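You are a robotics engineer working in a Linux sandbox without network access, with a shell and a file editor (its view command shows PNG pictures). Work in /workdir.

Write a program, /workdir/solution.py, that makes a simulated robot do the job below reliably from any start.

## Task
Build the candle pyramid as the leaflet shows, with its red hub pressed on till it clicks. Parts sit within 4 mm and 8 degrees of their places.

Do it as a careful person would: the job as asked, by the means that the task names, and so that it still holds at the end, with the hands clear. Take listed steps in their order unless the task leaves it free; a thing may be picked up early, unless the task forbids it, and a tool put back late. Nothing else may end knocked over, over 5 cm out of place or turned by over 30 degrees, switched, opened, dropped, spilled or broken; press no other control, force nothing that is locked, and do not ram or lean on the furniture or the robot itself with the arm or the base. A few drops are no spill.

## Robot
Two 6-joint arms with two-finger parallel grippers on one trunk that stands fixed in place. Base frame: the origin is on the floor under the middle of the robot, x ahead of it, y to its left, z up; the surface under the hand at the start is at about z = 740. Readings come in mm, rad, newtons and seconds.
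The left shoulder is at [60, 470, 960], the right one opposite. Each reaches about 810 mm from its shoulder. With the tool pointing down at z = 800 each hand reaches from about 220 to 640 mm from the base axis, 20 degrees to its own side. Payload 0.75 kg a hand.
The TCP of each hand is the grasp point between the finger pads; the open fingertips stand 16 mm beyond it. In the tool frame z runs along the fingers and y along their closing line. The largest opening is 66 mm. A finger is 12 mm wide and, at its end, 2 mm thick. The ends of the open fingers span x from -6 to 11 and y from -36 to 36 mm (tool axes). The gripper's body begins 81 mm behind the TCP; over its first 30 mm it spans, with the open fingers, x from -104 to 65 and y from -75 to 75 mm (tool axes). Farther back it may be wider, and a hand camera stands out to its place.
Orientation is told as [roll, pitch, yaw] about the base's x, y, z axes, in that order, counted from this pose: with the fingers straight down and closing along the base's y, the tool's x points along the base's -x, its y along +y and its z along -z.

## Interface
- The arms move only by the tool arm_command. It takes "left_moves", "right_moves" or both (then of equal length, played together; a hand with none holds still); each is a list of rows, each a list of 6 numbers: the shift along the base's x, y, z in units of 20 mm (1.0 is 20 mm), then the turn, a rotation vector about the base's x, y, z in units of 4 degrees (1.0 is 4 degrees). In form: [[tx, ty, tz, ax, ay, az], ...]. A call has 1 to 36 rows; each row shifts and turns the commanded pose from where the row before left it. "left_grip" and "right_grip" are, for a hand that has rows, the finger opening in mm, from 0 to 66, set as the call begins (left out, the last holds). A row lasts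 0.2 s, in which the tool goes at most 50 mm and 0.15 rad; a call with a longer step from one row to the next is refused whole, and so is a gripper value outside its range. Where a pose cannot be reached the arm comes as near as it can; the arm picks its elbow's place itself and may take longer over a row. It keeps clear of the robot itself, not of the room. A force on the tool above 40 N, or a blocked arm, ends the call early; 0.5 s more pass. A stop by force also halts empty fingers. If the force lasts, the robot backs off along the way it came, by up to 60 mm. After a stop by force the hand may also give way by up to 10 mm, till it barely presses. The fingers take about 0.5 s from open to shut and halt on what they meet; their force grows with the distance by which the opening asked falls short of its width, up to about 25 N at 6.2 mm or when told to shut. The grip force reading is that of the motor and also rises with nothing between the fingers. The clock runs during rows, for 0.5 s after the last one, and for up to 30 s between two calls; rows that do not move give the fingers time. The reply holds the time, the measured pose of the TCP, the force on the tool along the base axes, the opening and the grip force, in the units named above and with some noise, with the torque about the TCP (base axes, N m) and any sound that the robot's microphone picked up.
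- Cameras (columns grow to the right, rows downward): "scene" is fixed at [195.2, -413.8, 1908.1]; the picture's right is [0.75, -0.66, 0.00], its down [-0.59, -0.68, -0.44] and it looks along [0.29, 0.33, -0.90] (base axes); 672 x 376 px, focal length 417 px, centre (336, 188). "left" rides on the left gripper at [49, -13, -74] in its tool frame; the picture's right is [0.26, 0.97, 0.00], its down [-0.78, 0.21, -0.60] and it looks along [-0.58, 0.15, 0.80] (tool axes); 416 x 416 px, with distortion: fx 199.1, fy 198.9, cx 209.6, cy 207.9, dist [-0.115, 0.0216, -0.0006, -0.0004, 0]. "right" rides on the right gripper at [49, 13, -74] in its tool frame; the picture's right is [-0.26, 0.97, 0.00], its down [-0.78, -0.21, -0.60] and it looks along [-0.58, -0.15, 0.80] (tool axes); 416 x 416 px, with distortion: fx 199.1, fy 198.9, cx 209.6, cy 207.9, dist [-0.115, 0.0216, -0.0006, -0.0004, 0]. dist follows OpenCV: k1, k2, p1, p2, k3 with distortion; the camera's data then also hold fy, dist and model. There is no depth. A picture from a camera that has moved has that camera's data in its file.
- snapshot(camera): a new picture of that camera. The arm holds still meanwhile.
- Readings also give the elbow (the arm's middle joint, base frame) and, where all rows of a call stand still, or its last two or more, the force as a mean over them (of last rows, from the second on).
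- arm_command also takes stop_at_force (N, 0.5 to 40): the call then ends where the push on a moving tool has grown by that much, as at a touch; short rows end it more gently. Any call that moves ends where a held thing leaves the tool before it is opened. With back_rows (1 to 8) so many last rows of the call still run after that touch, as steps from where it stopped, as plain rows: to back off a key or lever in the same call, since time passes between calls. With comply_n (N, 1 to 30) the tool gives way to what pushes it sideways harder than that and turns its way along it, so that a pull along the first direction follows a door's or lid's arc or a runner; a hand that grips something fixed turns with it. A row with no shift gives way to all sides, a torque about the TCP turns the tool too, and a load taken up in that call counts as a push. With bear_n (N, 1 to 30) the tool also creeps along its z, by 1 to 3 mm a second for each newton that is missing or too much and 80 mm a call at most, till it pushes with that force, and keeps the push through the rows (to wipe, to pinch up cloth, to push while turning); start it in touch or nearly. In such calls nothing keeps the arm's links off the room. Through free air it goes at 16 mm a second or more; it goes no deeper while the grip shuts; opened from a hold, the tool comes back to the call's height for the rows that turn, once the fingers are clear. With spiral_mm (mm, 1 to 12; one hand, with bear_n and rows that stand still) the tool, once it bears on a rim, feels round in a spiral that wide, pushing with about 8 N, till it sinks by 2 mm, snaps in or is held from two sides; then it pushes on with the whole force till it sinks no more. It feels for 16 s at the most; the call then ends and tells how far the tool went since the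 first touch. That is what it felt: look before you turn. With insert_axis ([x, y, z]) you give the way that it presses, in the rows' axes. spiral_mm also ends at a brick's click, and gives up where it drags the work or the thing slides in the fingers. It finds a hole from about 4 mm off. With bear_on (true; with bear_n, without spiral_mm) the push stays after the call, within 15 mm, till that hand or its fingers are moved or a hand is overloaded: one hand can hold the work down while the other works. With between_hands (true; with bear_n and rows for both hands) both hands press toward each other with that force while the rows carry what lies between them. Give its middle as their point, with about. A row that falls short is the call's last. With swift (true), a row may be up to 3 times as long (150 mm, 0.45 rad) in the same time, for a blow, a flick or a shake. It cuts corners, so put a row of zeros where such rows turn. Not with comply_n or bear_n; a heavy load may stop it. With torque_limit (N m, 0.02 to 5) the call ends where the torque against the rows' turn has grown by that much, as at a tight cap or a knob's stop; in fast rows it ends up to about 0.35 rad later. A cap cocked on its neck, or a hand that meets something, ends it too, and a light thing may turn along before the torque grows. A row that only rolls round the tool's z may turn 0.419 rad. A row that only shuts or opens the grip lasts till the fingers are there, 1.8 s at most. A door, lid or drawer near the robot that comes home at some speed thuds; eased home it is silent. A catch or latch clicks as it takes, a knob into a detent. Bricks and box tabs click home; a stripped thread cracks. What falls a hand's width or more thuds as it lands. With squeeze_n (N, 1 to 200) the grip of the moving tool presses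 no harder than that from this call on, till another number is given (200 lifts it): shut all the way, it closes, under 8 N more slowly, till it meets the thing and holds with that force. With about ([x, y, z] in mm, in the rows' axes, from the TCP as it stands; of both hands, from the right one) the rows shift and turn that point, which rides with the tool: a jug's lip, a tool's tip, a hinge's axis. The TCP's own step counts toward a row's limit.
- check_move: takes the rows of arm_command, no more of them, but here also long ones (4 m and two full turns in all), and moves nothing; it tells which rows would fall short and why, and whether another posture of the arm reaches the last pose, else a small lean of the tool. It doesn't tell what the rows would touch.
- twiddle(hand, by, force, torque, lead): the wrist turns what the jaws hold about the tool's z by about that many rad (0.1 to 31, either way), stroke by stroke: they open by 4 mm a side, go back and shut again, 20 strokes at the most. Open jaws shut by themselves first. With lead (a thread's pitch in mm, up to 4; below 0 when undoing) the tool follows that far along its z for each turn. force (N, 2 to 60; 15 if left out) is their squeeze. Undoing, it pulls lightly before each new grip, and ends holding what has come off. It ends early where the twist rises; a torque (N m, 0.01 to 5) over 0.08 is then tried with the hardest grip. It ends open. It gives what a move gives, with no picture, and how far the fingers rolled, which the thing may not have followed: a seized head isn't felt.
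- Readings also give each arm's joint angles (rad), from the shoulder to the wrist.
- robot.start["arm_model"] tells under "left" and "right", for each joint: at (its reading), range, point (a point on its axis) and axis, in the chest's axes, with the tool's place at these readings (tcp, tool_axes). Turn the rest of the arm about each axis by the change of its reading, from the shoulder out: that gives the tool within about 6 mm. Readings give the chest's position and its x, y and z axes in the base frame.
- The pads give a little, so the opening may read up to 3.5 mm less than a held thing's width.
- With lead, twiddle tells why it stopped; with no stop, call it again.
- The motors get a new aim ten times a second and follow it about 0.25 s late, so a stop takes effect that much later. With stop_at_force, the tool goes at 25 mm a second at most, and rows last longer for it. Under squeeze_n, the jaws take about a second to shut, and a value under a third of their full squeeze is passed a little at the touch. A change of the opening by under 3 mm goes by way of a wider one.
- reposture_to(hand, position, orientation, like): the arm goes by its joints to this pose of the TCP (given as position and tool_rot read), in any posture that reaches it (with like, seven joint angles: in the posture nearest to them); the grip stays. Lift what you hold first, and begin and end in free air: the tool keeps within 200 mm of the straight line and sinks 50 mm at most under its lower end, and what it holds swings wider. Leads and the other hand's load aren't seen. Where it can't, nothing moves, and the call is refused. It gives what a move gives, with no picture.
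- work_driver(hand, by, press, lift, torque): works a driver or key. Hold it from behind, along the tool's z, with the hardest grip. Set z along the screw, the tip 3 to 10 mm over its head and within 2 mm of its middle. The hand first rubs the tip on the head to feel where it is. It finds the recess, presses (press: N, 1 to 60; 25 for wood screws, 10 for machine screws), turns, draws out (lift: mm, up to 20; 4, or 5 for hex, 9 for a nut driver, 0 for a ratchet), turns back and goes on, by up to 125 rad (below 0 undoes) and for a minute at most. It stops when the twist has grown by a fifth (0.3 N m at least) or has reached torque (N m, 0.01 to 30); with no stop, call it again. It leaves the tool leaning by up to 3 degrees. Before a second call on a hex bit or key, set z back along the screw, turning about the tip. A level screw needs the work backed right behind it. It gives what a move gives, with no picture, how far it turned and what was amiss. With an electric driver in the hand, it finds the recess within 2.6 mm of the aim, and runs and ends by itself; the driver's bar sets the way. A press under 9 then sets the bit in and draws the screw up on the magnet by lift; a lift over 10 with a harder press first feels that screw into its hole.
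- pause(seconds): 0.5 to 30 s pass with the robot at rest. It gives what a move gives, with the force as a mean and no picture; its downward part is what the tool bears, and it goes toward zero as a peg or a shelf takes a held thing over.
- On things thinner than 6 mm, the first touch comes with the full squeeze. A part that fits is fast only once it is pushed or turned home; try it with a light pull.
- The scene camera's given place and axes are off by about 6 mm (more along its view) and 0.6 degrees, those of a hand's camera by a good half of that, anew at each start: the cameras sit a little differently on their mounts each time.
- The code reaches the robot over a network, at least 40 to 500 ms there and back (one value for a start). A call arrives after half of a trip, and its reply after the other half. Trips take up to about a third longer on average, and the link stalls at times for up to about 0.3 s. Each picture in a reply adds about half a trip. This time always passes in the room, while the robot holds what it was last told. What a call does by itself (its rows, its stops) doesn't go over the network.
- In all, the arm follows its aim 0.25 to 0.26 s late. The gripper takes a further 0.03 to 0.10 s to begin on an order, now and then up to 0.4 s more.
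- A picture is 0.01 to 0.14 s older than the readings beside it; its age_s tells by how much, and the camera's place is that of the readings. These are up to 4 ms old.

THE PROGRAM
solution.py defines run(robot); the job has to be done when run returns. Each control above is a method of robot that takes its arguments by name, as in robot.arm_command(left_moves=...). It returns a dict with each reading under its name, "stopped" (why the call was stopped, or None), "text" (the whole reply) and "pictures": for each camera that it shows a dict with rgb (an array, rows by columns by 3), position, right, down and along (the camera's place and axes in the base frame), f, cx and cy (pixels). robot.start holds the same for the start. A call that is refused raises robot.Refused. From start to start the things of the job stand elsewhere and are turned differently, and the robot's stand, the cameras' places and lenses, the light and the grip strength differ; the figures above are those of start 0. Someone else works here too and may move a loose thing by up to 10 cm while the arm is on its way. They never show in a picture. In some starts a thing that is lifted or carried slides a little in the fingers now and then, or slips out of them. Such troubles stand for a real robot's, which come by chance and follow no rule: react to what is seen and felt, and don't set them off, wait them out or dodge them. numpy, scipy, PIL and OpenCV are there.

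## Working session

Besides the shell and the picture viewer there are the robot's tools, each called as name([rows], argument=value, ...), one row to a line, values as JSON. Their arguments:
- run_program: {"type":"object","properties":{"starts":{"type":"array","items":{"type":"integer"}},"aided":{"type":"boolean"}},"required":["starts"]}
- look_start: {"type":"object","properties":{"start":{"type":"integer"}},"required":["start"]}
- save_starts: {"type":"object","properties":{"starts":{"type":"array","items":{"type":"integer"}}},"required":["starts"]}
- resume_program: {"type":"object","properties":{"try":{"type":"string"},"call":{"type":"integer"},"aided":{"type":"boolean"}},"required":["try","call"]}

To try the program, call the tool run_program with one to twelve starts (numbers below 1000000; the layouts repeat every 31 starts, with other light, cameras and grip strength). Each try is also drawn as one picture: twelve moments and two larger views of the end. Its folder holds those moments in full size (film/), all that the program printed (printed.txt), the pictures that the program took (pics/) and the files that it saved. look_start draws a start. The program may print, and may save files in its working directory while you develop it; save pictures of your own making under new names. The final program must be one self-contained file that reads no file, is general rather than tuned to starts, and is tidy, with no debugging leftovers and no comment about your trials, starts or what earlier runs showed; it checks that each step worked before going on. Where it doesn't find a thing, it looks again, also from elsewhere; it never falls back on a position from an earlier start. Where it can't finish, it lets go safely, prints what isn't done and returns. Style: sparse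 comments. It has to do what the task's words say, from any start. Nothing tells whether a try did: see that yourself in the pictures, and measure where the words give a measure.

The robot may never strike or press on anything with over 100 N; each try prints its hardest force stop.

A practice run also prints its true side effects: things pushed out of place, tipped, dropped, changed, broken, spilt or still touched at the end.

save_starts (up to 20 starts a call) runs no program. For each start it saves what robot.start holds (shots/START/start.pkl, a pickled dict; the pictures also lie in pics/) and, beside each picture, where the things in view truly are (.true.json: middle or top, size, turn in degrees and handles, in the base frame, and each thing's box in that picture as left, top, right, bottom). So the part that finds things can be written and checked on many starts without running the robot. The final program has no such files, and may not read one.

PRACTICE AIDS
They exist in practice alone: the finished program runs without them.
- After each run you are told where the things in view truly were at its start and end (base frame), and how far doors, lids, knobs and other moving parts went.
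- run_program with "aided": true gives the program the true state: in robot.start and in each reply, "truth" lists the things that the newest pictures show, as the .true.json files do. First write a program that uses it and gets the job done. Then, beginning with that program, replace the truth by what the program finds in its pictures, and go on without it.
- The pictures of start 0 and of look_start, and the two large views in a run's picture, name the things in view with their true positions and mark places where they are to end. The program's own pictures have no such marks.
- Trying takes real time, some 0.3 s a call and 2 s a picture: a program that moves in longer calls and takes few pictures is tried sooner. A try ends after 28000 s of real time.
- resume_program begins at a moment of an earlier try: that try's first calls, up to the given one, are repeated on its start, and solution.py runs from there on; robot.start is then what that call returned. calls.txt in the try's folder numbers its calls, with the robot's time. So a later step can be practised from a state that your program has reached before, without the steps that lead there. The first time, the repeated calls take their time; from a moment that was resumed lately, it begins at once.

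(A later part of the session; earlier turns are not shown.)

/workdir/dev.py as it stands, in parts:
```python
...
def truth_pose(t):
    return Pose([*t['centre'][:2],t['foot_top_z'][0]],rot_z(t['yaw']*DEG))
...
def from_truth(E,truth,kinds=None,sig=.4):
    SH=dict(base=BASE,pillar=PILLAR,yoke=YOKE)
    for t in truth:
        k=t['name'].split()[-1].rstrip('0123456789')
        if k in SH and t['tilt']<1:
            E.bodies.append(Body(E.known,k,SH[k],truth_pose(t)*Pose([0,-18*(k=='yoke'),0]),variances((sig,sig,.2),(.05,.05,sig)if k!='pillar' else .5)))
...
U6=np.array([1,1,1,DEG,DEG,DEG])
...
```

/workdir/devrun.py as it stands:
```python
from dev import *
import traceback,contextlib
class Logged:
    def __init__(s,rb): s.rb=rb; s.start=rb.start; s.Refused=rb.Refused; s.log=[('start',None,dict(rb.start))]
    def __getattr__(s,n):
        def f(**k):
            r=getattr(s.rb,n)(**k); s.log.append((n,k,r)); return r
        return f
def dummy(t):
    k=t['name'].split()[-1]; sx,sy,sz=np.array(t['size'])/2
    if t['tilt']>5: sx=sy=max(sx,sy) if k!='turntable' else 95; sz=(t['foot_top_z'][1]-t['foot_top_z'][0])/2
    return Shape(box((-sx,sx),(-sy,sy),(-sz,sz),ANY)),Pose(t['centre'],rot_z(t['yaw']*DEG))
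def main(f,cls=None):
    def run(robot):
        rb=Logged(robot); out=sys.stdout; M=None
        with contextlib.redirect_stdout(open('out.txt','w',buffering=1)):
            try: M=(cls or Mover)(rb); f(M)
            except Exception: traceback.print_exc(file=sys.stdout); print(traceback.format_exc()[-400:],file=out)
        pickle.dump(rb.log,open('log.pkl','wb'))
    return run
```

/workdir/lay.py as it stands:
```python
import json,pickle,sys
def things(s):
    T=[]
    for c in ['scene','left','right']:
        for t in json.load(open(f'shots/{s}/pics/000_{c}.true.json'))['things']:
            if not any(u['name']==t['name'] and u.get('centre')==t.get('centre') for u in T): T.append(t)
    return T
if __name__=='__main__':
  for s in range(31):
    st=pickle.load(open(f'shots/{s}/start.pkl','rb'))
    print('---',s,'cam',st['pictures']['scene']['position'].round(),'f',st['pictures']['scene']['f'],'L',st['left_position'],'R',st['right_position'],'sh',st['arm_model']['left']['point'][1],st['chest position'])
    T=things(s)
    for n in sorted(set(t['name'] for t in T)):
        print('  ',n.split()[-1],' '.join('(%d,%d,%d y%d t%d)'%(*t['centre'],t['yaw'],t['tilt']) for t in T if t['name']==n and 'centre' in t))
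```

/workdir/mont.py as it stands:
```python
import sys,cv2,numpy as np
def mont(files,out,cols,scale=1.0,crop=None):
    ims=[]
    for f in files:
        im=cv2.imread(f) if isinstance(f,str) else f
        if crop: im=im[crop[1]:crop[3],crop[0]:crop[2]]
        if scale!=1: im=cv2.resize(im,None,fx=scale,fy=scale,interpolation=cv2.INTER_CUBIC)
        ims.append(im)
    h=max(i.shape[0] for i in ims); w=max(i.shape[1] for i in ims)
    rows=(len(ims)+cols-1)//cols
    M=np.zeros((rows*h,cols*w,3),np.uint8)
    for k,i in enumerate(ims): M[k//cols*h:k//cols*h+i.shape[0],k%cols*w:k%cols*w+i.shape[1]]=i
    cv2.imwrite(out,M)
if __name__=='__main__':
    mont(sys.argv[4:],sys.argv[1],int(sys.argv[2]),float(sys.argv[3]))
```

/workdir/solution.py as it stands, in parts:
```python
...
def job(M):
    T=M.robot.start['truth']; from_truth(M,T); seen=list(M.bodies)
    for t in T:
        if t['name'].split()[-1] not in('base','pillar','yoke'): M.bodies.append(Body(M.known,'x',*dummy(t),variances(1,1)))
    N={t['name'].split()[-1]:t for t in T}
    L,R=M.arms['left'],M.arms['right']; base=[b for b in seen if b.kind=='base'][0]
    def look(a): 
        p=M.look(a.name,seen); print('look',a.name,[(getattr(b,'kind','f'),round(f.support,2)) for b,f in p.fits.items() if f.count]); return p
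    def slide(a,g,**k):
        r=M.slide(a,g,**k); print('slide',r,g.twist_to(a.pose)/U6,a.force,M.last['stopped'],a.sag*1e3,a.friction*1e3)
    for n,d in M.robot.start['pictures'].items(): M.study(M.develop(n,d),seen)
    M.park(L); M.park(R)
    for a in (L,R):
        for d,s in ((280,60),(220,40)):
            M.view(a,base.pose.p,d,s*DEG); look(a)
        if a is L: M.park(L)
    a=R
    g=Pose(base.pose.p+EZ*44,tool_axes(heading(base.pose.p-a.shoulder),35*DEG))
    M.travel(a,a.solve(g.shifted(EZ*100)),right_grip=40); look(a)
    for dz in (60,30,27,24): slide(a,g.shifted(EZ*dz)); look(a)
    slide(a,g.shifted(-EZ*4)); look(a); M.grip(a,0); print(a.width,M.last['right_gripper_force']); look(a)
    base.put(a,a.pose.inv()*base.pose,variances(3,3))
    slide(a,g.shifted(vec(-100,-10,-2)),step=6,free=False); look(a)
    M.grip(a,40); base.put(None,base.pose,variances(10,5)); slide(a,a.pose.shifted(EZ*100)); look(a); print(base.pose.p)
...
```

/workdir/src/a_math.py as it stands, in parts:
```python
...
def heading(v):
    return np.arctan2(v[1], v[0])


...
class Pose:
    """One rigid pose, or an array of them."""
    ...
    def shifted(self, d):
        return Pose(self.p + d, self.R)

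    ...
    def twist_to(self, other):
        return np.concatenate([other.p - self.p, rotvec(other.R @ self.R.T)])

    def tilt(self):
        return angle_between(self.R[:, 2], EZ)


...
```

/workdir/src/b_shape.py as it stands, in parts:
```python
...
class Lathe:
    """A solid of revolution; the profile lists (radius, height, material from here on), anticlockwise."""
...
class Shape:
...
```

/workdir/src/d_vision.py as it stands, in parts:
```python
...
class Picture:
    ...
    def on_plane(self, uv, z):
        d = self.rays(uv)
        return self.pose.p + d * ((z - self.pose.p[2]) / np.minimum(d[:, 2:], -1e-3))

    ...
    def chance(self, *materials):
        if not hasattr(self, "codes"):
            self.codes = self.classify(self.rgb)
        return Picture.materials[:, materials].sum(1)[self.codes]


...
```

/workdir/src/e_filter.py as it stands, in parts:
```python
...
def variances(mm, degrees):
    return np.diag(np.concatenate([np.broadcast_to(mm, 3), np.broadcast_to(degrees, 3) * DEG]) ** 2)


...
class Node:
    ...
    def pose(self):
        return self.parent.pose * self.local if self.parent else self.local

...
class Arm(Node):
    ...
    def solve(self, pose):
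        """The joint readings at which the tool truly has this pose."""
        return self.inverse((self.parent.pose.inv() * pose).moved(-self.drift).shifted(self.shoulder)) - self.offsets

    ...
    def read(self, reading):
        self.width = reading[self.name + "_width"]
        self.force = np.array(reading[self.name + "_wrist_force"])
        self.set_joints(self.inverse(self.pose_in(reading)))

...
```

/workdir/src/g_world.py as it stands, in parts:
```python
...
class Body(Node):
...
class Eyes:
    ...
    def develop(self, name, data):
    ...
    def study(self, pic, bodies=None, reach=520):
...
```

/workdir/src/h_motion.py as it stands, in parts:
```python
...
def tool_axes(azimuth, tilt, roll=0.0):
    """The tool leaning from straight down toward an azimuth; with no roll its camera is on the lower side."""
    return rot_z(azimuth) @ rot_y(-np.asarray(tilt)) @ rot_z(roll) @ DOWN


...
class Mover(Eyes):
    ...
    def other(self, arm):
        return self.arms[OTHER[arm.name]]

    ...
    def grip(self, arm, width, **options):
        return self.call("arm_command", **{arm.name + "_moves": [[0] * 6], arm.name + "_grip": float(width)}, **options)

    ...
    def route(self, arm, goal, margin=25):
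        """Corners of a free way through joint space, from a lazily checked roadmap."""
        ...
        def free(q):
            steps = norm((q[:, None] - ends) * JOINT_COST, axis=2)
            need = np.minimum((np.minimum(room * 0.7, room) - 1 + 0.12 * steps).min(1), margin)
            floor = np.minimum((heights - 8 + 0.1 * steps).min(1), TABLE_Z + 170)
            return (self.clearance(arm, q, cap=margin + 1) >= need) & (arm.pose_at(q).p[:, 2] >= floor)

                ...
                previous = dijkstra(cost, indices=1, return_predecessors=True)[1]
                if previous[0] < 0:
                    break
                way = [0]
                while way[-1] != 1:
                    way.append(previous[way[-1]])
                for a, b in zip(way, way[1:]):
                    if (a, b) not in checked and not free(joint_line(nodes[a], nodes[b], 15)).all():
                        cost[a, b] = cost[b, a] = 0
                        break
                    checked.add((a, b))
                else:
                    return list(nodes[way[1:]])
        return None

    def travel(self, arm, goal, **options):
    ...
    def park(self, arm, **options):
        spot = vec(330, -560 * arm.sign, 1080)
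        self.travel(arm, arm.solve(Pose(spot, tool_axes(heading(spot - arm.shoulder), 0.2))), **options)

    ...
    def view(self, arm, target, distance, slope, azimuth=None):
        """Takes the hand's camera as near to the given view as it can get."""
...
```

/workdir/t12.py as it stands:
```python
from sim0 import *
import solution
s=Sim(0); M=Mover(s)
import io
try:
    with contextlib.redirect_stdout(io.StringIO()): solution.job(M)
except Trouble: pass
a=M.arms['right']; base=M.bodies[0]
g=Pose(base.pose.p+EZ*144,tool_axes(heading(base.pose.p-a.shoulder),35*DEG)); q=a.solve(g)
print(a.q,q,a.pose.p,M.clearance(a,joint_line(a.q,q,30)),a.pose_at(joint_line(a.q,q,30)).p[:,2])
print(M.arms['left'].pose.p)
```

```bash
cd /workdir; cat >> t12.py <<'E'
c=M.clearance
def cc(arm,q,**k):
    r=c(arm,q,**k); print(len(q),r.round()[:14]); return r
M.clearance=cc
print(M.route(a,q))
E
python t12.py | head -20
```

```text
[ 0.85  0.26  1.94 -0.21  0.28  0.28] [ 0.84  0.7   1.23 -0.    0.58  0.04] [ 399.69 -102.41  902.7 ] [32.25 30.35 28.63 27.08 25.74 24.59 23.67 22.97 22.51 22.29 22.31] [902.57 902.09 901.27 900.12 898.65 896.87 894.81 892.47 889.87 887.03 883.96]
[ 328.46  577.09 1089.07]
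2 [34. 22.]
22 [26. 26. 26. 26. 26. 26. 26. 26. 26. 26. 25. 25. 24. 24.]
159 [22. 26. 22. 22. 26. 26. 26. 26. 26. 26. 26. 26. 22. 25.]
1 [26.]
22 [26. 26. 26. 26. 26. 26. 26. 26. 26. 26. 25. 25. 24. 24.]
22 [26. 26. 26. 26. 26. 26. 26. 26. 26. 26. 25. 25. 24. 24.]
5 [26. 26. 26. 26. 26.]
18 [26. 26. 26. 26. 26. 26. 25. 25. 24. 24. 23. 23. 23. 23.]
4 [26. 26. 26. 26.]
19 [26. 26. 26. 26. 26. 26. 25. 25. 24. 24. 23. 23. 23. 23.]
22 [26. 26. 26. 26. 26. 26. 26. 26. 26. 26. 26. 25. 24. 24.]
5 [26. 26. 26. 26. 26.]
19 [26. 26. 26. 26. 26. 26. 26. 25. 25. 24. 24. 23. 23. 23.]
10 [26. 26. 26. 26. 26. 26. 26. 26. 26. 26.]
13 [26. 26. 25. 25. 24. 24. 23. 23. 23. 22. 22. 22. 22.]
4 [26. 26. 26. 26.]
19 [26. 26. 26. 26. 26. 26. 26. 26. 25. 24. 24. 23. 23. 23.]
2 [26. 26.]Exception ignored on flushing sys.stdout:
BrokenPipeError: [Errno 32] Broken pipe
```

```bash
cd /workdir; python - <<'E'
s=open('src/h_motion.py').read()
s=s.replace("- 1 + 0.12 * steps).min(1), margin)","- 1 + 0.04 * steps).min(1), margin)")
s=s.replace('''                        cost[a, b] = cost[b, a] = 0
                        break''','''                        cost[a, b] = cost[b, a] = 0
                        cost[max(a, b)] *= 1.3
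                        break''')
s=s.replace("(heights - 8 + 0.1 * steps)","(heights - 15 + 0.08 * steps)")
open('src/h_motion.py','w').write(s)
E
python sim0.py | cut -c1-200 | tail -12
```

```text
slide True [ 0.54 -0.38 -0.11  0.01  0.02 -0.04] [-0.5 -0.3  0.2] None [  1.    -5.58 -25.58  -1.05  24.58   1.42] [1.   4.69 3.02 1.   1.1  1.  ]
look right [('base', np.float64(0.0))]
slide True [ 0.96  2.23  2.01  0.24 -0.25  0.06] [-0.5 -0.3  0.2] None [  0.19  -6.53 -20.98  -0.24  24.08   0.64] [1.   4.65 1.   1.   1.13 1.  ]
look right [('base', np.float64(0.0))]
66.0 0.0
look right [('base', np.float64(0.0))]
slide True [ 2.56  1.48  4.42  0.29 -0.71 -0.4 ] [-0.5 -0.3  0.2] None [  0.19  -6.53 -20.98  -0.24  24.08   0.64] [1.   4.65 1.   1.   1.13 1.  ]
look right [('base', np.float64(0.0))]
slide True [ 1.09 -0.5   5.48  0.33 -0.4  -0.34] [-0.5 -0.3  0.2] None [  0.19   0.24 -22.05  11.03  22.24 -12.36] [1.   1.09 1.04 1.55 1.   1.63]
look right [('base', np.float64(0.0))]
[385.85  -6.14 744.37]
 52.40000000000014 2.480520009994507
```

run_program(starts=[0], aided=true)

```text
start 0: the program ran to its end; ended at 56 s after 31 calls; force stops 0; side effects: none; picture: runs/009_start0/film.png
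truly, at the start (base frame, mm): pyramid base middle [484.0, 4.0, 760.0], turned -85.0 degrees; turntable middle [579.0, -512.0, 835.0], turned 41.0 degrees; little fir tree middle [380.0, 163.0, 772.0], turned -178.0 degrees; pyramid candle middle [323.0, 427.0, 782.0], turned -94.0 degrees; little fir tree middle [345.0, 297.0, 772.0], turned -118.0 degrees; pyramid candle middle [320.0, 382.0, 782.0], turned -94.0 degrees; little fir tree middle [291.0, 75.0, 772.0], turned 111.0 degrees; pyramid candle middle [316.0, 337.0, 782.0], turned -94.0 degrees; turned pillar middle [504.0, -216.0, 841.0], turned -76.0 degrees; turned pillar middle [514.0, -260.0, 841.0], turned -76.0 degrees; turned pillar middle [525.0, -303.0, 841.0], turned -76.0 degrees; three-armed yoke middle [366.0, -220.0, 745.0], turned -88.0 degrees; pyramid vane middle [579.0, 436.0, 747.0], turned -12.0 degrees; pyramid vane middle [508.0, 365.0, 765.0], turned 0.0 degrees; pyramid vane middle [404.0, 346.0, 747.0], turned 79.0 degrees; pyramid vane middle [508.0, 265.0, 765.0], turned 0.0 degrees
truly, at the end (base frame, mm): pyramid base middle [540.0, -73.0, 760.0], turned -83.0 degrees; turntable middle [579.0, -512.0, 835.0], turned 41.0 degrees; little fir tree middle [380.0, 163.0, 772.0], turned -178.0 degrees; pyramid candle middle [323.0, 427.0, 782.0], turned -94.0 degrees; little fir tree middle [345.0, 297.0, 772.0], turned -118.0 degrees; pyramid candle middle [320.0, 382.0, 782.0], turned -94.0 degrees; little fir tree middle [291.0, 75.0, 772.0], turned 111.0 degrees; pyramid candle middle [316.0, 337.0, 782.0], turned -94.0 degrees; turned pillar middle [504.0, -216.0, 841.0], turned -76.0 degrees; turned pillar middle [514.0, -260.0, 841.0], turned -76.0 degrees; turned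 pillar middle [525.0, -303.0, 841.0], turned -76.0 degrees; three-armed yoke middle [366.0, -220.0, 745.0], turned -88.0 degrees; pyramid vane middle [579.0, 436.0, 747.0], turned -12.0 degrees; pyramid vane middle [508.0, 365.0, 765.0], turned 0.0 degrees; pyramid vane middle [404.0, 346.0, 747.0], turned 79.0 degrees; pyramid vane middle [508.0, 265.0, 765.0], turned 0.0 degrees
```

```bash
cd /workdir; sed 's/np.float64//g' runs/009_start0/out.txt | cut -c1-220; cat runs/009_start0/printed.txt; ls runs/009_start0 runs/009_start0/pics; cat runs/009_start0/calls.txt | cut -c1-150
```

```text
look left [('f', (0.99)), ('base', (0.74)), ('yoke', (0.3))]
look left [('f', (0.92)), ('base', (0.6)), ('pillar', (0.83)), ('yoke', (0.25))]
look right [('f', (1.0)), ('base', (0.82)), ('pillar', (0.76)), ('yoke', (0.74)), ('pillar', (0.52)), ('pillar', (0.38))]
look right [('f', (0.96)), ('base', (0.8)), ('pillar', (0.67))]
look right [('f', (0.99)), ('base', (0.78))]
slide True [ 1.68 -1.86  1.81 -0.97 -1.18  0.98] [-0.9  0.1  2.8] None [  3.57  -8.41 -13.82 -18.44 -12.32  21.61] [ 4.49 11.99  5.88  5.3   2.9   1.  ]
look right [('f', (0.99)), ('base', (0.72))]
slide True [ 0.17  0.26  0.51  0.35 -0.04 -0.13] [1.  0.6 3.4] None [  3.87  -7.4  -15.63 -20.97  -8.51  21.96] [ 4.73 12.04  5.49  4.04  2.09  1.32]
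look right [('base', (0.05))]
slide True [-0.49  0.11 -1.15 -0.49 -0.19  0.39] [-6.6 -8.3  3. ] None [  2.79  -8.93 -14.17 -16.61 -10.56  22.06] [ 4.3  11.96  4.52  1.65  2.36  1.36]
look right [('base', (0.01))]
slide True [ 0.04  1.14  1.5   0.25 -0.33  0.05] [0.4 1.8 3.9] None [  1.97  -7.8  -14.89 -14.48  -7.22  20.22] [ 4.94 12.02  4.22  2.53  2.05  2.52]
look right [('base', (0.01))]
slide True [ 0.66 -0.62  0.56 -0.04 -0.08 -0.09] [-2.9 -4.3  3.6] None [  2.5   -6.97 -15.17 -12.35  -7.69  18.16] [ 4.81 12.06  4.29  2.82  2.08  1.97]
look right [('base', (0.04))]
0.0 19.2
look right [('base', (0.04))]
slide True [-0.78  2.19 -0.51  0.21  0.18  0.47] [ 5.8  8.1 -5.7] None [  2.5   -6.97 -15.17 -12.35  -7.69  18.16] [ 4.81 12.06  4.29  2.82  2.08  1.97]
look right [('base', (0.15))]
slide True [ 0.3   1.37 -3.34 -0.13  0.11 -0.14] [ 0.3 -0.5 -5.5] None [  2.5  -13.86  -8.75  -8.85  -8.32  11.99] [ 4.81 15.43  4.07  2.93  2.    2.3 ]
look right [('base', (0.13))]
[379.86  -0.81 740.95]
runs/009_start0:
calls.txt
film
film.png
log.pkl
out.txt
pics
printed.txt
solution.py

runs/009_start0/pics:
000_left.json
000_left.png
000_right.json
000_right.png
000_scene.json
000_scene.png
005_left.json
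005_left.png
008_left.json
008_left.png
014_right.json
014_right.png
016_right.json
016_right.png
019_right.json
019_right.png
021_right.json
021_right.png
024_right.json
024_right.png
026_right.json
026_right.png
028_right.json
028_right.png
030_right.json
030_right.png
032_right.json
032_right.png
035_right.json
035_right.png
039_right.json
039_right.png
1 4.2 s arm_command
2 8.8 s arm_command
3 13.1 s arm_command
4 13.2 s snapshot
5 18.1 s arm_command
6 18.2 s snapshot
7 26.4 s arm_command
8 27.4 s arm_command
9 31.8 s arm_command
10 31.9 s snapshot
11 36.9 s arm_command
12 37.0 s snapshot
13 39.7 s arm_command
14 39.8 s snapshot
15 41.2 s arm_command
16 41.3 s snapshot
17 42.6 s arm_command
18 42.7 s snapshot
19 43.8 s arm_command
20 43.9 s snapshot
21 45.0 s arm_command
22 45.1 s snapshot
23 46.4 s arm_command
24 46.5 s snapshot
25 47.6 s arm_command
26 47.7 s snapshot
27 52.3 s arm_command
28 52.4 s snapshot
29 53.5 s arm_command
30 55.5 s arm_command
31 55.6 s snapshot
```

View /workdir/runs/009_start0/film.png

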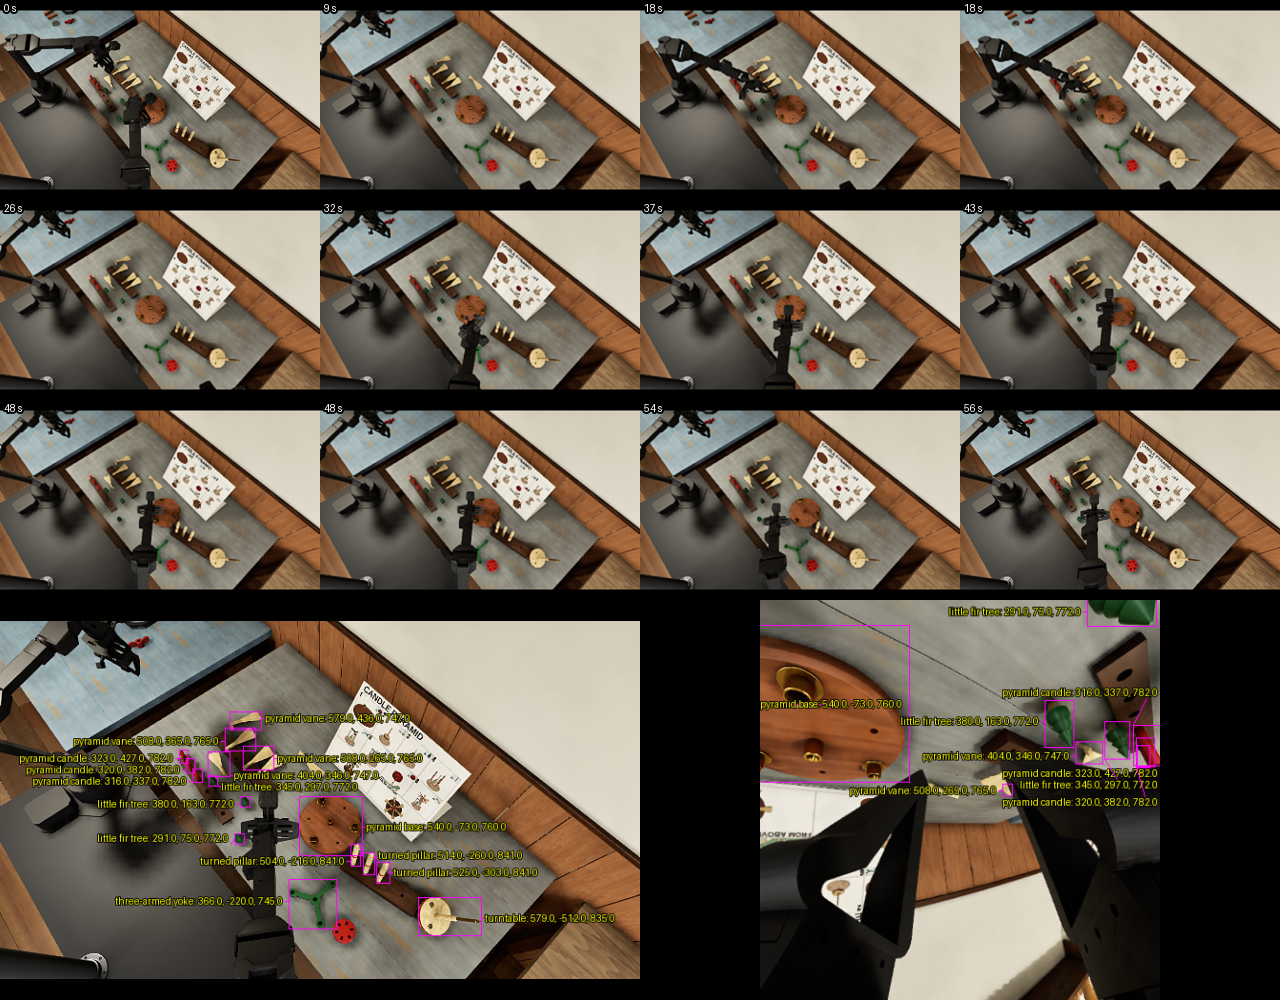

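```bash
cd /workdir; python - <<'E'
s=open('solution.py').read()
s=s.replace('''        p=M.look(a.name,seen); print(''','''        p=M.look(a.name,seen)
        if base in p.fits and not p.fits[base].good and base.parent is None:
            t=[t for t in M.robot.log[-1][2]['truth'] if 'base' in t['name']][0]; print('base was',base.pose.p,t['centre']); base.put(None,truth_pose(t),variances((1,1,.2),(.1,.1,1)))
        print(''')
s=s.replace('''    for dz in (60,30,27,24): slide(a,g.shifted(EZ*dz)); look(a)
''','''    for dz in (70,50,40,27):
        g=Pose(base.pose.p+EZ*44,tool_axes(heading(base.pose.p-a.shoulder),35*DEG)); slide(a,g.shifted(EZ*dz)); look(a)
    g=Pose(base.pose.p+EZ*41,g.R)
''')
s=s.replace("slide(a,g.shifted(vec(-100,-10,-2)),step=6,free=False); look(a)","""for k in (1,2,3): slide(a,g.shifted(vec(-30,10,0)*k-EZ*4),step=6,free=False); look(a); print(base.pose.p,base.pose.tilt()/DEG)
    slide(a,g.shifted(vec(-90,30,40)),step=6,free=False); look(a); print(base.pose.p,base.pose.tilt()/DEG)
    slide(a,g.shifted(vec(-90,30,-4)),step=6,free=False); look(a); print(base.pose.p,base.pose.tilt()/DEG)""")
s=s.replace("round(f.support,2)","round(float(f.support),2)")
open('solution.py','w').write(s)
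E
grep -n "base" lay.txt | head -5; python - <<'E'
import sys; sys.path.insert(0,'/workdir')
import os; os.chdir('/workdir')
from lay import things
E
```

```text
3:   base (484,4,760 y-85 t0)
11:   base (501,-103,760 y-88 t0)
19:   base (409,-51,760 y177 t0)
27:   base (403,3,760 y97 t0)
35:   base (468,-200,760 y-90 t0)
```

run_program(starts=[0,1], aided=true)

```text
start 0: the program ran to its end; ended at 61 s after 38 calls; force stops 0; side effects: none; picture: runs/010_start0/film.png
truly, at the start (base frame, mm): pyramid base middle [484.0, 4.0, 760.0], turned -85.0 degrees; turntable middle [579.0, -512.0, 835.0], turned 41.0 degrees; little fir tree middle [380.0, 163.0, 772.0], turned -178.0 degrees; pyramid candle middle [323.0, 427.0, 782.0], turned -94.0 degrees; little fir tree middle [345.0, 297.0, 772.0], turned -118.0 degrees; pyramid candle middle [320.0, 382.0, 782.0], turned -94.0 degrees; little fir tree middle [291.0, 75.0, 772.0], turned 111.0 degrees; pyramid candle middle [316.0, 337.0, 782.0], turned -94.0 degrees; turned pillar middle [504.0, -216.0, 841.0], turned -76.0 degrees; turned pillar middle [514.0, -260.0, 841.0], turned -76.0 degrees; turned pillar middle [525.0, -303.0, 841.0], turned -76.0 degrees; three-armed yoke middle [366.0, -220.0, 745.0], turned -88.0 degrees; pyramid vane middle [579.0, 436.0, 747.0], turned -12.0 degrees; pyramid vane middle [508.0, 365.0, 765.0], turned 0.0 degrees; pyramid vane middle [404.0, 346.0, 747.0], turned 79.0 degrees; pyramid vane middle [508.0, 265.0, 765.0], turned 0.0 degrees
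truly, at the end (base frame, mm): pyramid base middle [392.0, 33.0, 760.0], turned -87.0 degrees; turntable middle [579.0, -512.0, 835.0], turned 41.0 degrees; little fir tree middle [380.0, 163.0, 772.0], turned -178.0 degrees; pyramid candle middle [323.0, 427.0, 782.0], turned -94.0 degrees; little fir tree middle [345.0, 297.0, 772.0], turned -118.0 degrees; pyramid candle middle [320.0, 382.0, 782.0], turned -94.0 degrees; little fir tree middle [288.0, 77.0, 772.0], turned 110.0 degrees; pyramid candle middle [316.0, 337.0, 782.0], turned -94.0 degrees; turned pillar middle [504.0, -216.0, 841.0], turned -76.0 degrees; turned pillar middle [514.0, -260.0, 841.0], turned -76.0 degrees; turned pillar middle [525.0, -303.0, 841.0], turned -76.0 degrees; three-armed yoke middle [366.0, -220.0, 745.0], turned -88.0 degrees; pyramid vane middle [579.0, 436.0, 747.0], turned -12.0 degrees; pyramid vane middle [508.0, 365.0, 765.0], turned 0.0 degrees; pyramid vane middle [404.0, 346.0, 747.0], turned 79.0 degrees; pyramid vane middle [508.0, 265.0, 765.0], turned 0.0 degrees

start 1: the program ran to its end; ended at 78 s after 38 calls; force stops 0; side effects: none; picture: runs/010_start1/film.png
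truly, at the start (base frame, mm): pyramid base middle [501.0, -103.0, 760.0], turned -88.0 degrees; turntable middle [526.0, -612.0, 835.0], turned 169.0 degrees; little fir tree middle [426.0, 103.0, 772.0], turned -95.0 degrees; pyramid candle middle [345.0, 272.0, 782.0], turned -87.0 degrees; little fir tree middle [465.0, 467.0, 772.0], turned -122.0 degrees; pyramid candle middle [348.0, 227.0, 782.0], turned -87.0 degrees; little fir tree middle [669.0, 97.0, 772.0], turned 8.0 degrees; pyramid candle middle [350.0, 182.0, 782.0], turned -87.0 degrees; turned pillar middle [614.0, -334.0, 841.0], turned -108.0 degrees; turned pillar middle [601.0, -377.0, 841.0], turned -108.0 degrees; turned pillar middle [587.0, -420.0, 841.0], turned -108.0 degrees; three-armed yoke middle [396.0, -342.0, 745.0], turned -96.0 degrees; pyramid vane middle [423.0, 370.0, 747.0], turned -106.0 degrees; pyramid vane middle [654.0, 314.0, 747.0], turned 46.0 degrees; pyramid vane middle [558.0, 215.0, 765.0], turned 0.0 degrees; pyramid vane middle [558.0, 165.0, 765.0], turned 0.0 degrees
truly, at the end (base frame, mm): pyramid base middle [413.0, -68.0, 765.0], turned -96.0 degrees; turntable middle [526.0, -612.0, 835.0], turned 169.0 degrees; little fir tree middle [426.0, 103.0, 772.0], turned -95.0 degrees; pyramid candle middle [344.0, 278.0, 782.0], turned -89.0 degrees; little fir tree middle [465.0, 467.0, 772.0], turned -122.0 degrees; pyramid candle middle [345.0, 233.0, 782.0], turned -88.0 degrees; little fir tree middle [669.0, 97.0, 772.0], turned 8.0 degrees; pyramid candle middle [347.0, 187.0, 782.0], turned -88.0 degrees; turned pillar middle [614.0, -334.0, 841.0], turned -108.0 degrees; turned pillar middle [601.0, -377.0, 841.0], turned -108.0 degrees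; turned pillar middle [587.0, -420.0, 841.0], turned -108.0 degrees; three-armed yoke middle [396.0, -342.0, 745.0], turned -96.0 degrees; pyramid vane middle [423.0, 370.0, 747.0], turned -106.0 degrees; pyramid vane middle [654.0, 314.0, 747.0], turned 46.0 degrees; pyramid vane middle [558.0, 215.0, 765.0], turned 0.0 degrees; pyramid vane middle [558.0, 165.0, 765.0], turned 0.0 degrees
```

```bash
cd /workdir; for s in 0 1; do sed 's/np.float64//g' runs/010_start$s/out.txt | cut -c1-100 | tail -22; done; python -c "
from mont import mont
import glob
mont(sorted(glob.glob('runs/010_start0/pics/*right.png'))[-8:]+sorted(glob.glob('runs/010_start1/pics/*right.png'))[-4:],'v/a.png',4,0.8)"
```

```text
base was [483.94   4.76 739.93] [484.0, 4.0, 760.0]
look right [('base', 0.54)]
16.6 25.6
look right [('base', 0.59)]
slide True [ 17.17 -11.03   2.72   0.44  -0.58  -1.36] [ 9.7  4.8 -2.1] None [  1.07   0.05 -28.13  
look right [('base', 0.56)]
[470.49   2.75 740.57] 0.14785661522556645
slide True [ 21.31 -12.38   2.52   0.46  -0.52  -1.74] [ 7.2  2.7 -1.1] None [  1.07   0.05 -28.13  
look right [('base', 0.57)]
[444.53  11.63 740.61] 0.14725855742827687
slide True [ 21.78 -13.29   2.95   0.19  -0.43  -1.96] [ 8.8  3.8 -1. ] None [  1.07   0.05 -28.13  
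look right [('base', 0.57)]
[414.76  20.72 740.7 ] 0.3407642561323427
slide True [ -2.14  -2.17 -14.56  -1.27   1.19   0.1 ] [  3.4   7.5 -10.6] None [  1.07   0.05 -28.1
look right [('base', 0.57)]
[391.16  31.49 767.33] 0.4649892392215069
slide True [-0.95 -0.25  2.6  -0.41  0.06  0.38] [-5.  -9.2 12.2] None [  1.07   0.05 -28.13  -5.47 
look right [('base', 0.56)]
[392.75  33.56 740.62] 0.47253897911745524
slide True [-1.12  1.61 -5.35 -0.45  0.83  0.08] [-0.4  0.8 -6.1] None [  1.07  -9.65 -14.71 -23.98 
look right [('base', 0.77)]
[392.5   33.45 738.52]
slide True [ 0.58  1.5   3.    0.01 -0.54  0.44] [-6.1 -5.5  4.9] None [  0.52  -2.7  -21.95  -6.37 
look right [('base', 0.6)]
16.6 32.9
look right [('base', 0.63)]
slide True [12.78 -9.26  2.82  0.59 -0.27 -1.88] [10.1  4.2 -2.9] None [  0.52  -2.7  -21.95  -6.37 
look right [('base', 0.58)]
[ 481.76 -103.24  740.6 ] 0.11473546208451132
slide True [ 15.2  -11.06   3.18   0.75  -0.01  -2.31] [ 6.6  1.9 -3. ] None [  0.52  -2.7  -21.95  
look right [('base', 0.54)]
[453.93 -94.61 740.76] 0.3984977363411284
slide True [ 16.84 -11.58   3.58   0.5   -0.05  -2.54] [ 9.5  1.9 -2.9] None [  0.52  -2.7  -21.95  
look right [('base', 0.54)]
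[425.68 -85.22 741.12] 0.3333692250909212
slide True [ -1.94  -4.38 -11.71  -0.7    1.09  -1.01] [  5.1   6.6 -11.7] None [  0.52  -2.7  -21.9
look right [('base', 0.48)]
[406.22 -78.78 770.3 ] 1.8857729491891921
slide True [ 2.42  3.5   8.69  1.53 -0.19 -0.84] [-6.6 -9.9 14.1] None [  0.52  -2.7  -21.95  -6.37 
look right [('base', 0.45)]
[411.54 -69.7  746.08] 0.9847002645093897
slide True [-5.27  5.18 -2.34  0.33  0.42  0.23] [-0.4 -0.2 -5. ] None [  0.87  -6.47 -21.22 -11.54 
look right [('base', 0.68)]
[412.44 -64.96 744.5 ]
```

View /workdir/v/a.png

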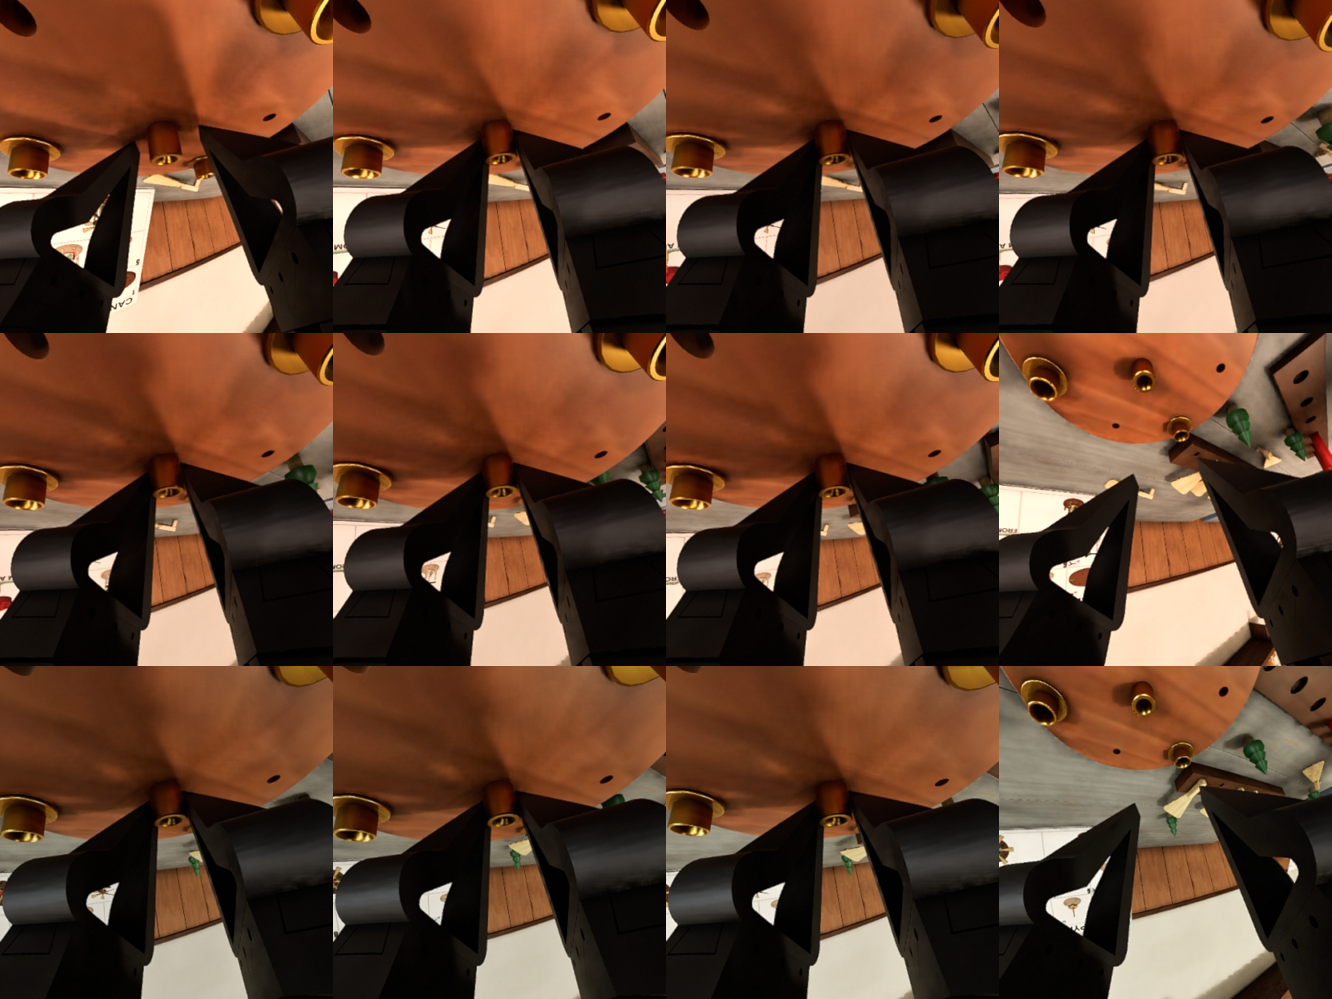

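```bash
cd /workdir; sed -n 16,50p lay.txt | cut -c1-200; cat > solution.py <<'E'
import sys; sys.path.insert(0,'/workdir')
from devrun import *
def job(M):
    T=M.robot.start['truth']; from_truth(M,T); seen=list(M.bodies); D={}
    for t in T:
        k=t['name'].split()[-1]
        if k not in('base','pillar','yoke'): M.bodies.append(Body(M.known,k,*dummy(t),variances(1,1))); M.bodies[-1].t=t
    L,R=M.arms['left'],M.arms['right']; base=[b for b in seen if b.kind=='base'][0]
    def look(a,tag=None):
        p=M.look(a.name,seen); M.robot.log[-1][2]['tag']=tag; return p
    for n,d in M.robot.start['pictures'].items(): M.study(M.develop(n,d),seen)
    M.park(L); M.park(R); p=M.look('scene',seen)
    red=(p.chance(RED)>.5).astype(np.uint8); n,lab,st,cen=cv2.connectedComponentsWithStats(red)
    c=[p.on_plane(cen[i],760)[0] for i in np.argsort(-st[:,4])[1:]]; hub=[x for x in c if x[1]<-100 and 180<x[0]<680][0]; hub[2]=740; print('hub',hub)
    M.bodies.append(Body(M.known,'hub',Shape(Lathe([(0,0,RED),(28,0),(28,24),(0,24)])),Pose(hub),variances((6,6,.3),.3))); H=M.bodies[-1]; seen.append(H)
    for a in (L,R):
        for d,s,z in ((280,60,0),(160,40,.7),(160,40,-.7)):
            M.view(a,base.pose.p,d,s*DEG,heading(base.pose.p-a.shoulder)+z); look(a,'base')
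        M.park(a)
    def show(a,b,point,tilt,width,az=None,roll=0,up=110):
        o=M.other(a); az=heading(point-a.shoulder) if az is None else az
        g=Pose(point,tool_axes(az,tilt*DEG,roll)); k={a.name+'_grip':width}
        M.travel(a,a.solve(g.shifted(EZ*110)),**k); look(a,b.kind+' above')
        if b is H: g=Pose([*H.pose.p[:2],point[2]],g.R)
        M.slide(a,g.shifted(EZ*40)); look(a,b.kind+' near'); M.slide(a,g,step=10); look(a,b.kind+' at'); M.grip(a,0)
        print(b.kind,'width',a.width,M.last[a.name+'_gripper_force'],g.twist_to(a.pose)/U6); look(a,b.kind+' held')
        if b in seen: seen.remove(b)
        M.bodies.remove(b); g=a.pose
        M.slide(a,g.shifted(EZ*up),step=10); look(a,b.kind+' lifted'); print(a.width,a.force)
        s=vec(400,-70*a.sign,1080)
        M.travel(a,a.solve(Pose(s,tool_axes(heading(s-a.shoulder),max(tilt,10)*DEG)))); look(a,b.kind+' own')
        for dz,d,sl,z in ((-10,120,0,0),(-10,120,-30,.6),(-10,130,30,-.6),(-30,170,0,1)):
            try: M.view(o,s+EZ*dz,d,sl*DEG,heading(s-o.shoulder)+z*o.sign); look(o,b.kind+' shown')
            except Trouble as e: print(e)
        M.park(o)
        M.travel(a,a.solve(g.shifted(EZ*up))); M.slide(a,g.shifted(EZ*25)); M.slide(a,g.shifted(-EZ*2),step=8,free=False); print('back',g.twist_to(a.pose)/U6)
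        M.grip(a,width); M.slide(a,a.pose.shifted(EZ*30-a.pose.R[:,2]*70)); look(a,b.kind+' left'); M.bodies.append(b)
    def near(kind,a,f=lambda b:True): return min([b for b in M.bodies if b.kind==kind and f(b)],key=lambda b:abs(norm(b.pose.p-a.shoulder)-480))
    def at(b,z): return vec(*b.pose.p[:2],z)
    jobs=[lambda:(lambda b:show(L,b,at(b,775),30,45))(near('tree',L)),
      lambda:(lambda b:show(L,b,at(b,805),30,35))(near('candle',L)),
      lambda:(lambda b:show(L,b,b.pose([-35,0,8]),10,30,az=0))(near('vane',L,lambda b:b.t['tilt']<5)),
      lambda:show(R,H,at(H,764),10,66),
      lambda:(lambda b:show(R,b,at(b,850),45,40))(near('turntable',R)),
      lambda:(lambda b:show(R,b,at(b,870),45,35,up=150))(near('pillar',R))]
    for i,j in enumerate(jobs):
        if i==3: M.park(L)
        try: j()
        except Trouble as e: print(i,e); [M.grip(a,66) for a in (L,R)]
run=main(job)
E
```

```text
   turntable (526,-612,835 y169 t25)
--- 2 cam [ 159.  -99. 1982.] f 355.9 L [356.5, 218.4, 1023.8] R [323.0, -142.5, 1041.3] sh [60.0, 470.0, 0.0] [-0.1, 0.2, 960.0]
   tree (332,262,772 y38 t0) (240,22,772 y70 t0) (238,432,772 y-64 t0)
   base (409,-51,760 y177 t0)
   candle (239,307,782 y-85 t0) (244,262,782 y-85 t0) (248,217,782 y-85 t0)
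   vane (523,428,747 y93 t36) (346,437,747 y94 t36) (483,259,765 y-3 t2) (481,209,765 y-3 t2)
   yoke (335,-269,745 y-175 t0)
   pillar (488,-278,841 y-88 t0) (489,-323,841 y-88 t0) (490,-368,841 y-88 t0)
   turntable (607,-449,835 y32 t25)
--- 3 cam [-138.  517. 1663.] f 406.2 L [433.7, 374.9, 1023.7] R [283.3, -55.9, 1036.5] sh [60.0, 470.0, 0.0] [-0.0, -0.1, 960.0]
   tree (238,12,751 y-83 t103) (562,247,772 y144 t0) (243,493,751 y132 t103)
   base (403,3,760 y97 t0)
   candle (197,360,782 y-90 t0) (197,315,782 y-90 t0) (197,270,782 y-90 t0)
   vane (409,424,765 y0 t2) (420,534,747 y-165 t36) (409,324,765 y0 t2) (275,252,747 y-85 t36)
   yoke (276,-264,745 y-78 t0)
   pillar (434,-175,841 y-91 t0) (433,-220,841 y-91 t0) (432,-265,841 y-91 t0)
   turntable (544,-250,844 y-53 t0)
--- 4 cam [ 122. -430. 1883.] f 409.6 L [352.4, 13.9, 970.7] R [409.6, -343.0, 1045.0] sh [60.0, 470.0, 0.0] [0.2, -0.0, 959.9]
   tree (310,286,772 y73 t0) (278,-268,772 y-30 t0) (400,-53,772 y25 t0)
   base (468,-200,760 y-90 t0)
   candle (299,132,782 y-95 t0) (295,87,782 y-95 t0) (291,42,782 y-95 t0)
   vane (411,320,747 y21 t36) (686,187,747 y59 t36) (600,83,747 y-5 t36) (385,66,747 y61 t36)
   yoke (376,-446,745 y119 t0)
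   pillar (546,-362,841 y-85 t0) (550,-407,841 y-85 t0) (553,-452,841 y-85 t0)
   turntable (485,-661,844 y-109 t0)
--- 5 cam [ 154. -400. 1864.] f 362.4 L [265.6, 116.4, 1086.4] R [260.7, -126.6, 1076.9] sh [60.0, 470.0, 0.0] [-0.1, 0.1, 959.8]
   tree (245,-181,772 y-114 t0) (449,360,772 y12 t0) (582,190,772 y129 t0)
   base (409,-133,760 y-88 t0)
   candle (235,262,782 y-92 t0) (233,217,782 y-92 t0) (232,172,782 y-92 t0)
   vane (531,349,747 y-80 t36) (330,250,747 y83 t36) (458,165,765 y0 t2) (535,82,747 y-17 t36)
   yoke (306,-353,745 y53 t0)
   pillar (488,-340,841 y-90 t0) (488,-385,841 y-90 t0) (488,-430,841 y-90 t0)
   turntable (702,-449,844 y121 t0)
--- 6 cam [ 134. -180. 1803.] f 358.8 L [390.2, 305.9, 1053.2] R [348.3, -43.5, 971.2] sh [60.0, 470.0, 0.0] [-0.0, -0.1, 960.0]
   tree (236,119,772 y65 t0) (342,379,772 y-160 t0) (553,335,772 y147 t0)
```

```bash
cd /workdir; tail -5 solution.py; sed -n 50,100p lay.txt | grep -E "^---|turntable|vane" | cut -c1-130
```

```text
    for i,j in enumerate(jobs):
        if i==3: M.park(L)
        try: j()
        except Trouble as e: print(i,e); [M.grip(a,66) for a in (L,R)]
run=main(job)
   vane (604,435,747 y115 t36) (451,414,765 y1 t2) (452,364,765 y1 t2) (453,314,765 y1 t2)
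   turntable (637,-161,844 y94 t0)
--- 7 cam [  25. -133. 1854.] f 516.5 L [268.1, 109.9, 1082.6] R [319.6, -151.0, 1050.2] sh [60.0, 470.0, 0.0] [-0.1, 0.0, 959.9]
   vane (558,332,747 y-117 t36) (458,215,765 y0 t2) (287,399,747 y103 t36) (458,115,765 y0 t2)
   turntable (640,-427,844 y15 t0)
--- 8 cam [  38. -151. 1935.] f 469.0 L [344.5, 73.8, 971.5] R [415.8, -367.0, 1079.4] sh [60.0, 470.0, 0.0] [-0.0, 0.0, 960.0]
   vane (583,213,747 y-63 t36) (293,332,747 y178 t36) (458,165,765 y0 t2) (458,115,765 y0 t2)
   turntable (582,-564,835 y146 t25)
--- 9 cam [  60. -138. 1957.] f 503.1 L [349.3, 278.3, 1044.4] R [390.7, -615.4, 961.6] sh [60.0, 470.0, 0.0] [0.1, -0.2, 959.9]
   vane (560,430,747 y-4 t36) (567,242,747 y69 t36) (458,315,765 y0 t2) (500,-34,747 y86 t36)
   turntable (421,-478,835 y-39 t25)
--- 10 cam [ 304. -920. 1524.] f 430.8 L [369.8, 268.6, 1060.9] R [383.4, -635.0, 1049.0] sh [60.0, 470.0, 0.0] [0.0, 0.1, 960.1]
   vane (562,425,765 y0 t2) (697,377,747 y-113 t36) (563,325,765 y0 t2) (666,65,747 y-98 t36)
   turntable (490,-423,835 y132 t25)
--- 11 cam [ 190. -267. 1899.] f 386.9 L [368.7, 196.3, 1012.7] R [347.8, -55.1, 1031.5] sh [60.0, 470.0, 0.0] [-0.1, 0.2, 960.0]
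   vane (347,341,747 y81 t36) (498,460,747 y174 t36) (524,238,765 y2 t2) (656,45,747 y69 t36)
   turntable (676,-440,835 y-10 t25)
--- 12 cam [ 149.  738. 1383.] f 371.8 L [277.6, 81.7, 1048.5] R [364.1, -203.8, 1016.9] sh [60.0, 470.0, 0.0] [0.0, -0.0, 960.0]
```

run_program(starts=[7,5], aided=true)

```text
start 7: the program ran to its end; ended at 316 s after 123 calls; force stops 1, the hardest at 47 N; side effects: py rack tipped; py rack was pushed out of place; py pillar0 is still touched; picture: runs/011_start7/film.png
truly, at the start (base frame, mm): pyramid base middle [405.0, -153.0, 760.0], turned -92.0 degrees; turntable middle [640.0, -427.0, 844.0], turned 15.0 degrees; little fir tree middle [553.0, 62.0, 772.0], turned -52.0 degrees; pyramid candle middle [228.0, 233.0, 782.0], turned -84.0 degrees; little fir tree middle [344.0, 190.0, 772.0], turned 90.0 degrees; pyramid candle middle [233.0, 188.0, 782.0], turned -84.0 degrees; little fir tree middle [257.0, -237.0, 772.0], turned -68.0 degrees; pyramid candle middle [237.0, 144.0, 782.0], turned -84.0 degrees; turned pillar middle [475.0, -309.0, 841.0], turned -90.0 degrees; turned pillar middle [474.0, -354.0, 841.0], turned -90.0 degrees; turned pillar middle [474.0, -399.0, 841.0], turned -90.0 degrees; three-armed yoke middle [289.0, -351.0, 745.0], turned -92.0 degrees; pyramid vane middle [558.0, 332.0, 747.0], turned -117.0 degrees; pyramid vane middle [458.0, 215.0, 765.0], turned 0.0 degrees; pyramid vane middle [287.0, 399.0, 747.0], turned 103.0 degrees; pyramid vane middle [458.0, 115.0, 765.0], turned 0.0 degrees
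truly, at the end (base frame, mm): pyramid base middle [405.0, -153.0, 760.0], turned -92.0 degrees; turntable middle [644.0, -426.0, 844.0], turned 15.0 degrees; little fir tree middle [553.0, 62.0, 772.0], turned -52.0 degrees; pyramid candle middle [228.0, 233.0, 782.0], turned -84.0 degrees; little fir tree middle [351.0, 409.0, 752.0], turned -131.0 degrees; pyramid candle middle [233.0, 188.0, 782.0], turned -84.0 degrees; little fir tree middle [257.0, -237.0, 772.0], turned -68.0 degrees; pyramid candle middle [237.0, 144.0, 782.0], turned -84.0 degrees; turned pillar middle [474.0, -309.0, 841.0], turned -91.0 degrees; turned pillar middle [474.0, -354.0, 841.0], turned -90.0 degrees; turned pillar middle [477.0, -412.0, 841.0], turned -90.0 degrees; three-armed yoke middle [289.0, -351.0, 745.0], turned -92.0 degrees; pyramid vane middle [558.0, 332.0, 747.0], turned -117.0 degrees; pyramid vane middle [463.0, 224.0, 759.0], turned 4.0 degrees; pyramid vane middle [287.0, 399.0, 747.0], turned 103.0 degrees; pyramid vane middle [494.0, 220.0, 754.0], turned 89.0 degrees

start 5: the program ran to its end; ended at 249 s after 120 calls; force stops 1, the hardest at 41 N; side effects: none; picture: runs/011_start5/film.png
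truly, at the start (base frame, mm): pyramid base middle [409.0, -133.0, 760.0], turned -88.0 degrees; turntable middle [702.0, -449.0, 844.0], turned 121.0 degrees; little fir tree middle [245.0, -181.0, 772.0], turned -114.0 degrees; pyramid candle middle [235.0, 262.0, 782.0], turned -92.0 degrees; little fir tree middle [449.0, 360.0, 772.0], turned 12.0 degrees; pyramid candle middle [233.0, 217.0, 782.0], turned -92.0 degrees; little fir tree middle [582.0, 190.0, 772.0], turned 129.0 degrees; pyramid candle middle [232.0, 172.0, 782.0], turned -92.0 degrees; turned pillar middle [488.0, -340.0, 841.0], turned -90.0 degrees; turned pillar middle [488.0, -385.0, 841.0], turned -90.0 degrees; turned pillar middle [488.0, -430.0, 841.0], turned -90.0 degrees; three-armed yoke middle [306.0, -353.0, 745.0], turned 53.0 degrees; pyramid vane middle [531.0, 349.0, 747.0], turned -80.0 degrees; pyramid vane middle [330.0, 250.0, 747.0], turned 83.0 degrees; pyramid vane middle [458.0, 165.0, 765.0], turned 0.0 degrees; pyramid vane middle [535.0, 82.0, 747.0], turned -17.0 degrees
truly, at the end (base frame, mm): pyramid base middle [477.0, -187.0, 760.0], turned -89.0 degrees; turntable middle [703.0, -457.0, 844.0], turned 119.0 degrees; little fir tree middle [245.0, -181.0, 772.0], turned -114.0 degrees; pyramid candle middle [235.0, 262.0, 782.0], turned -92.0 degrees; little fir tree middle [449.0, 360.0, 772.0], turned 12.0 degrees; pyramid candle middle [233.0, 217.0, 782.0], turned -92.0 degrees; little fir tree middle [582.0, 190.0, 772.0], turned 129.0 degrees; pyramid candle middle [232.0, 172.0, 782.0], turned -92.0 degrees; turned pillar middle [485.0, -331.0, 841.0], turned -90.0 degrees; turned pillar middle [488.0, -385.0, 841.0], turned -90.0 degrees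; turned pillar middle [491.0, -439.0, 841.0], turned -90.0 degrees; three-armed yoke middle [306.0, -353.0, 745.0], turned 53.0 degrees; pyramid vane middle [531.0, 349.0, 747.0], turned -80.0 degrees; pyramid vane middle [330.0, 250.0, 747.0], turned 83.0 degrees; pyramid vane middle [459.0, 165.0, 760.0], turned -5.0 degrees; pyramid vane middle [535.0, 82.0, 747.0], turned -17.0 degrees
```

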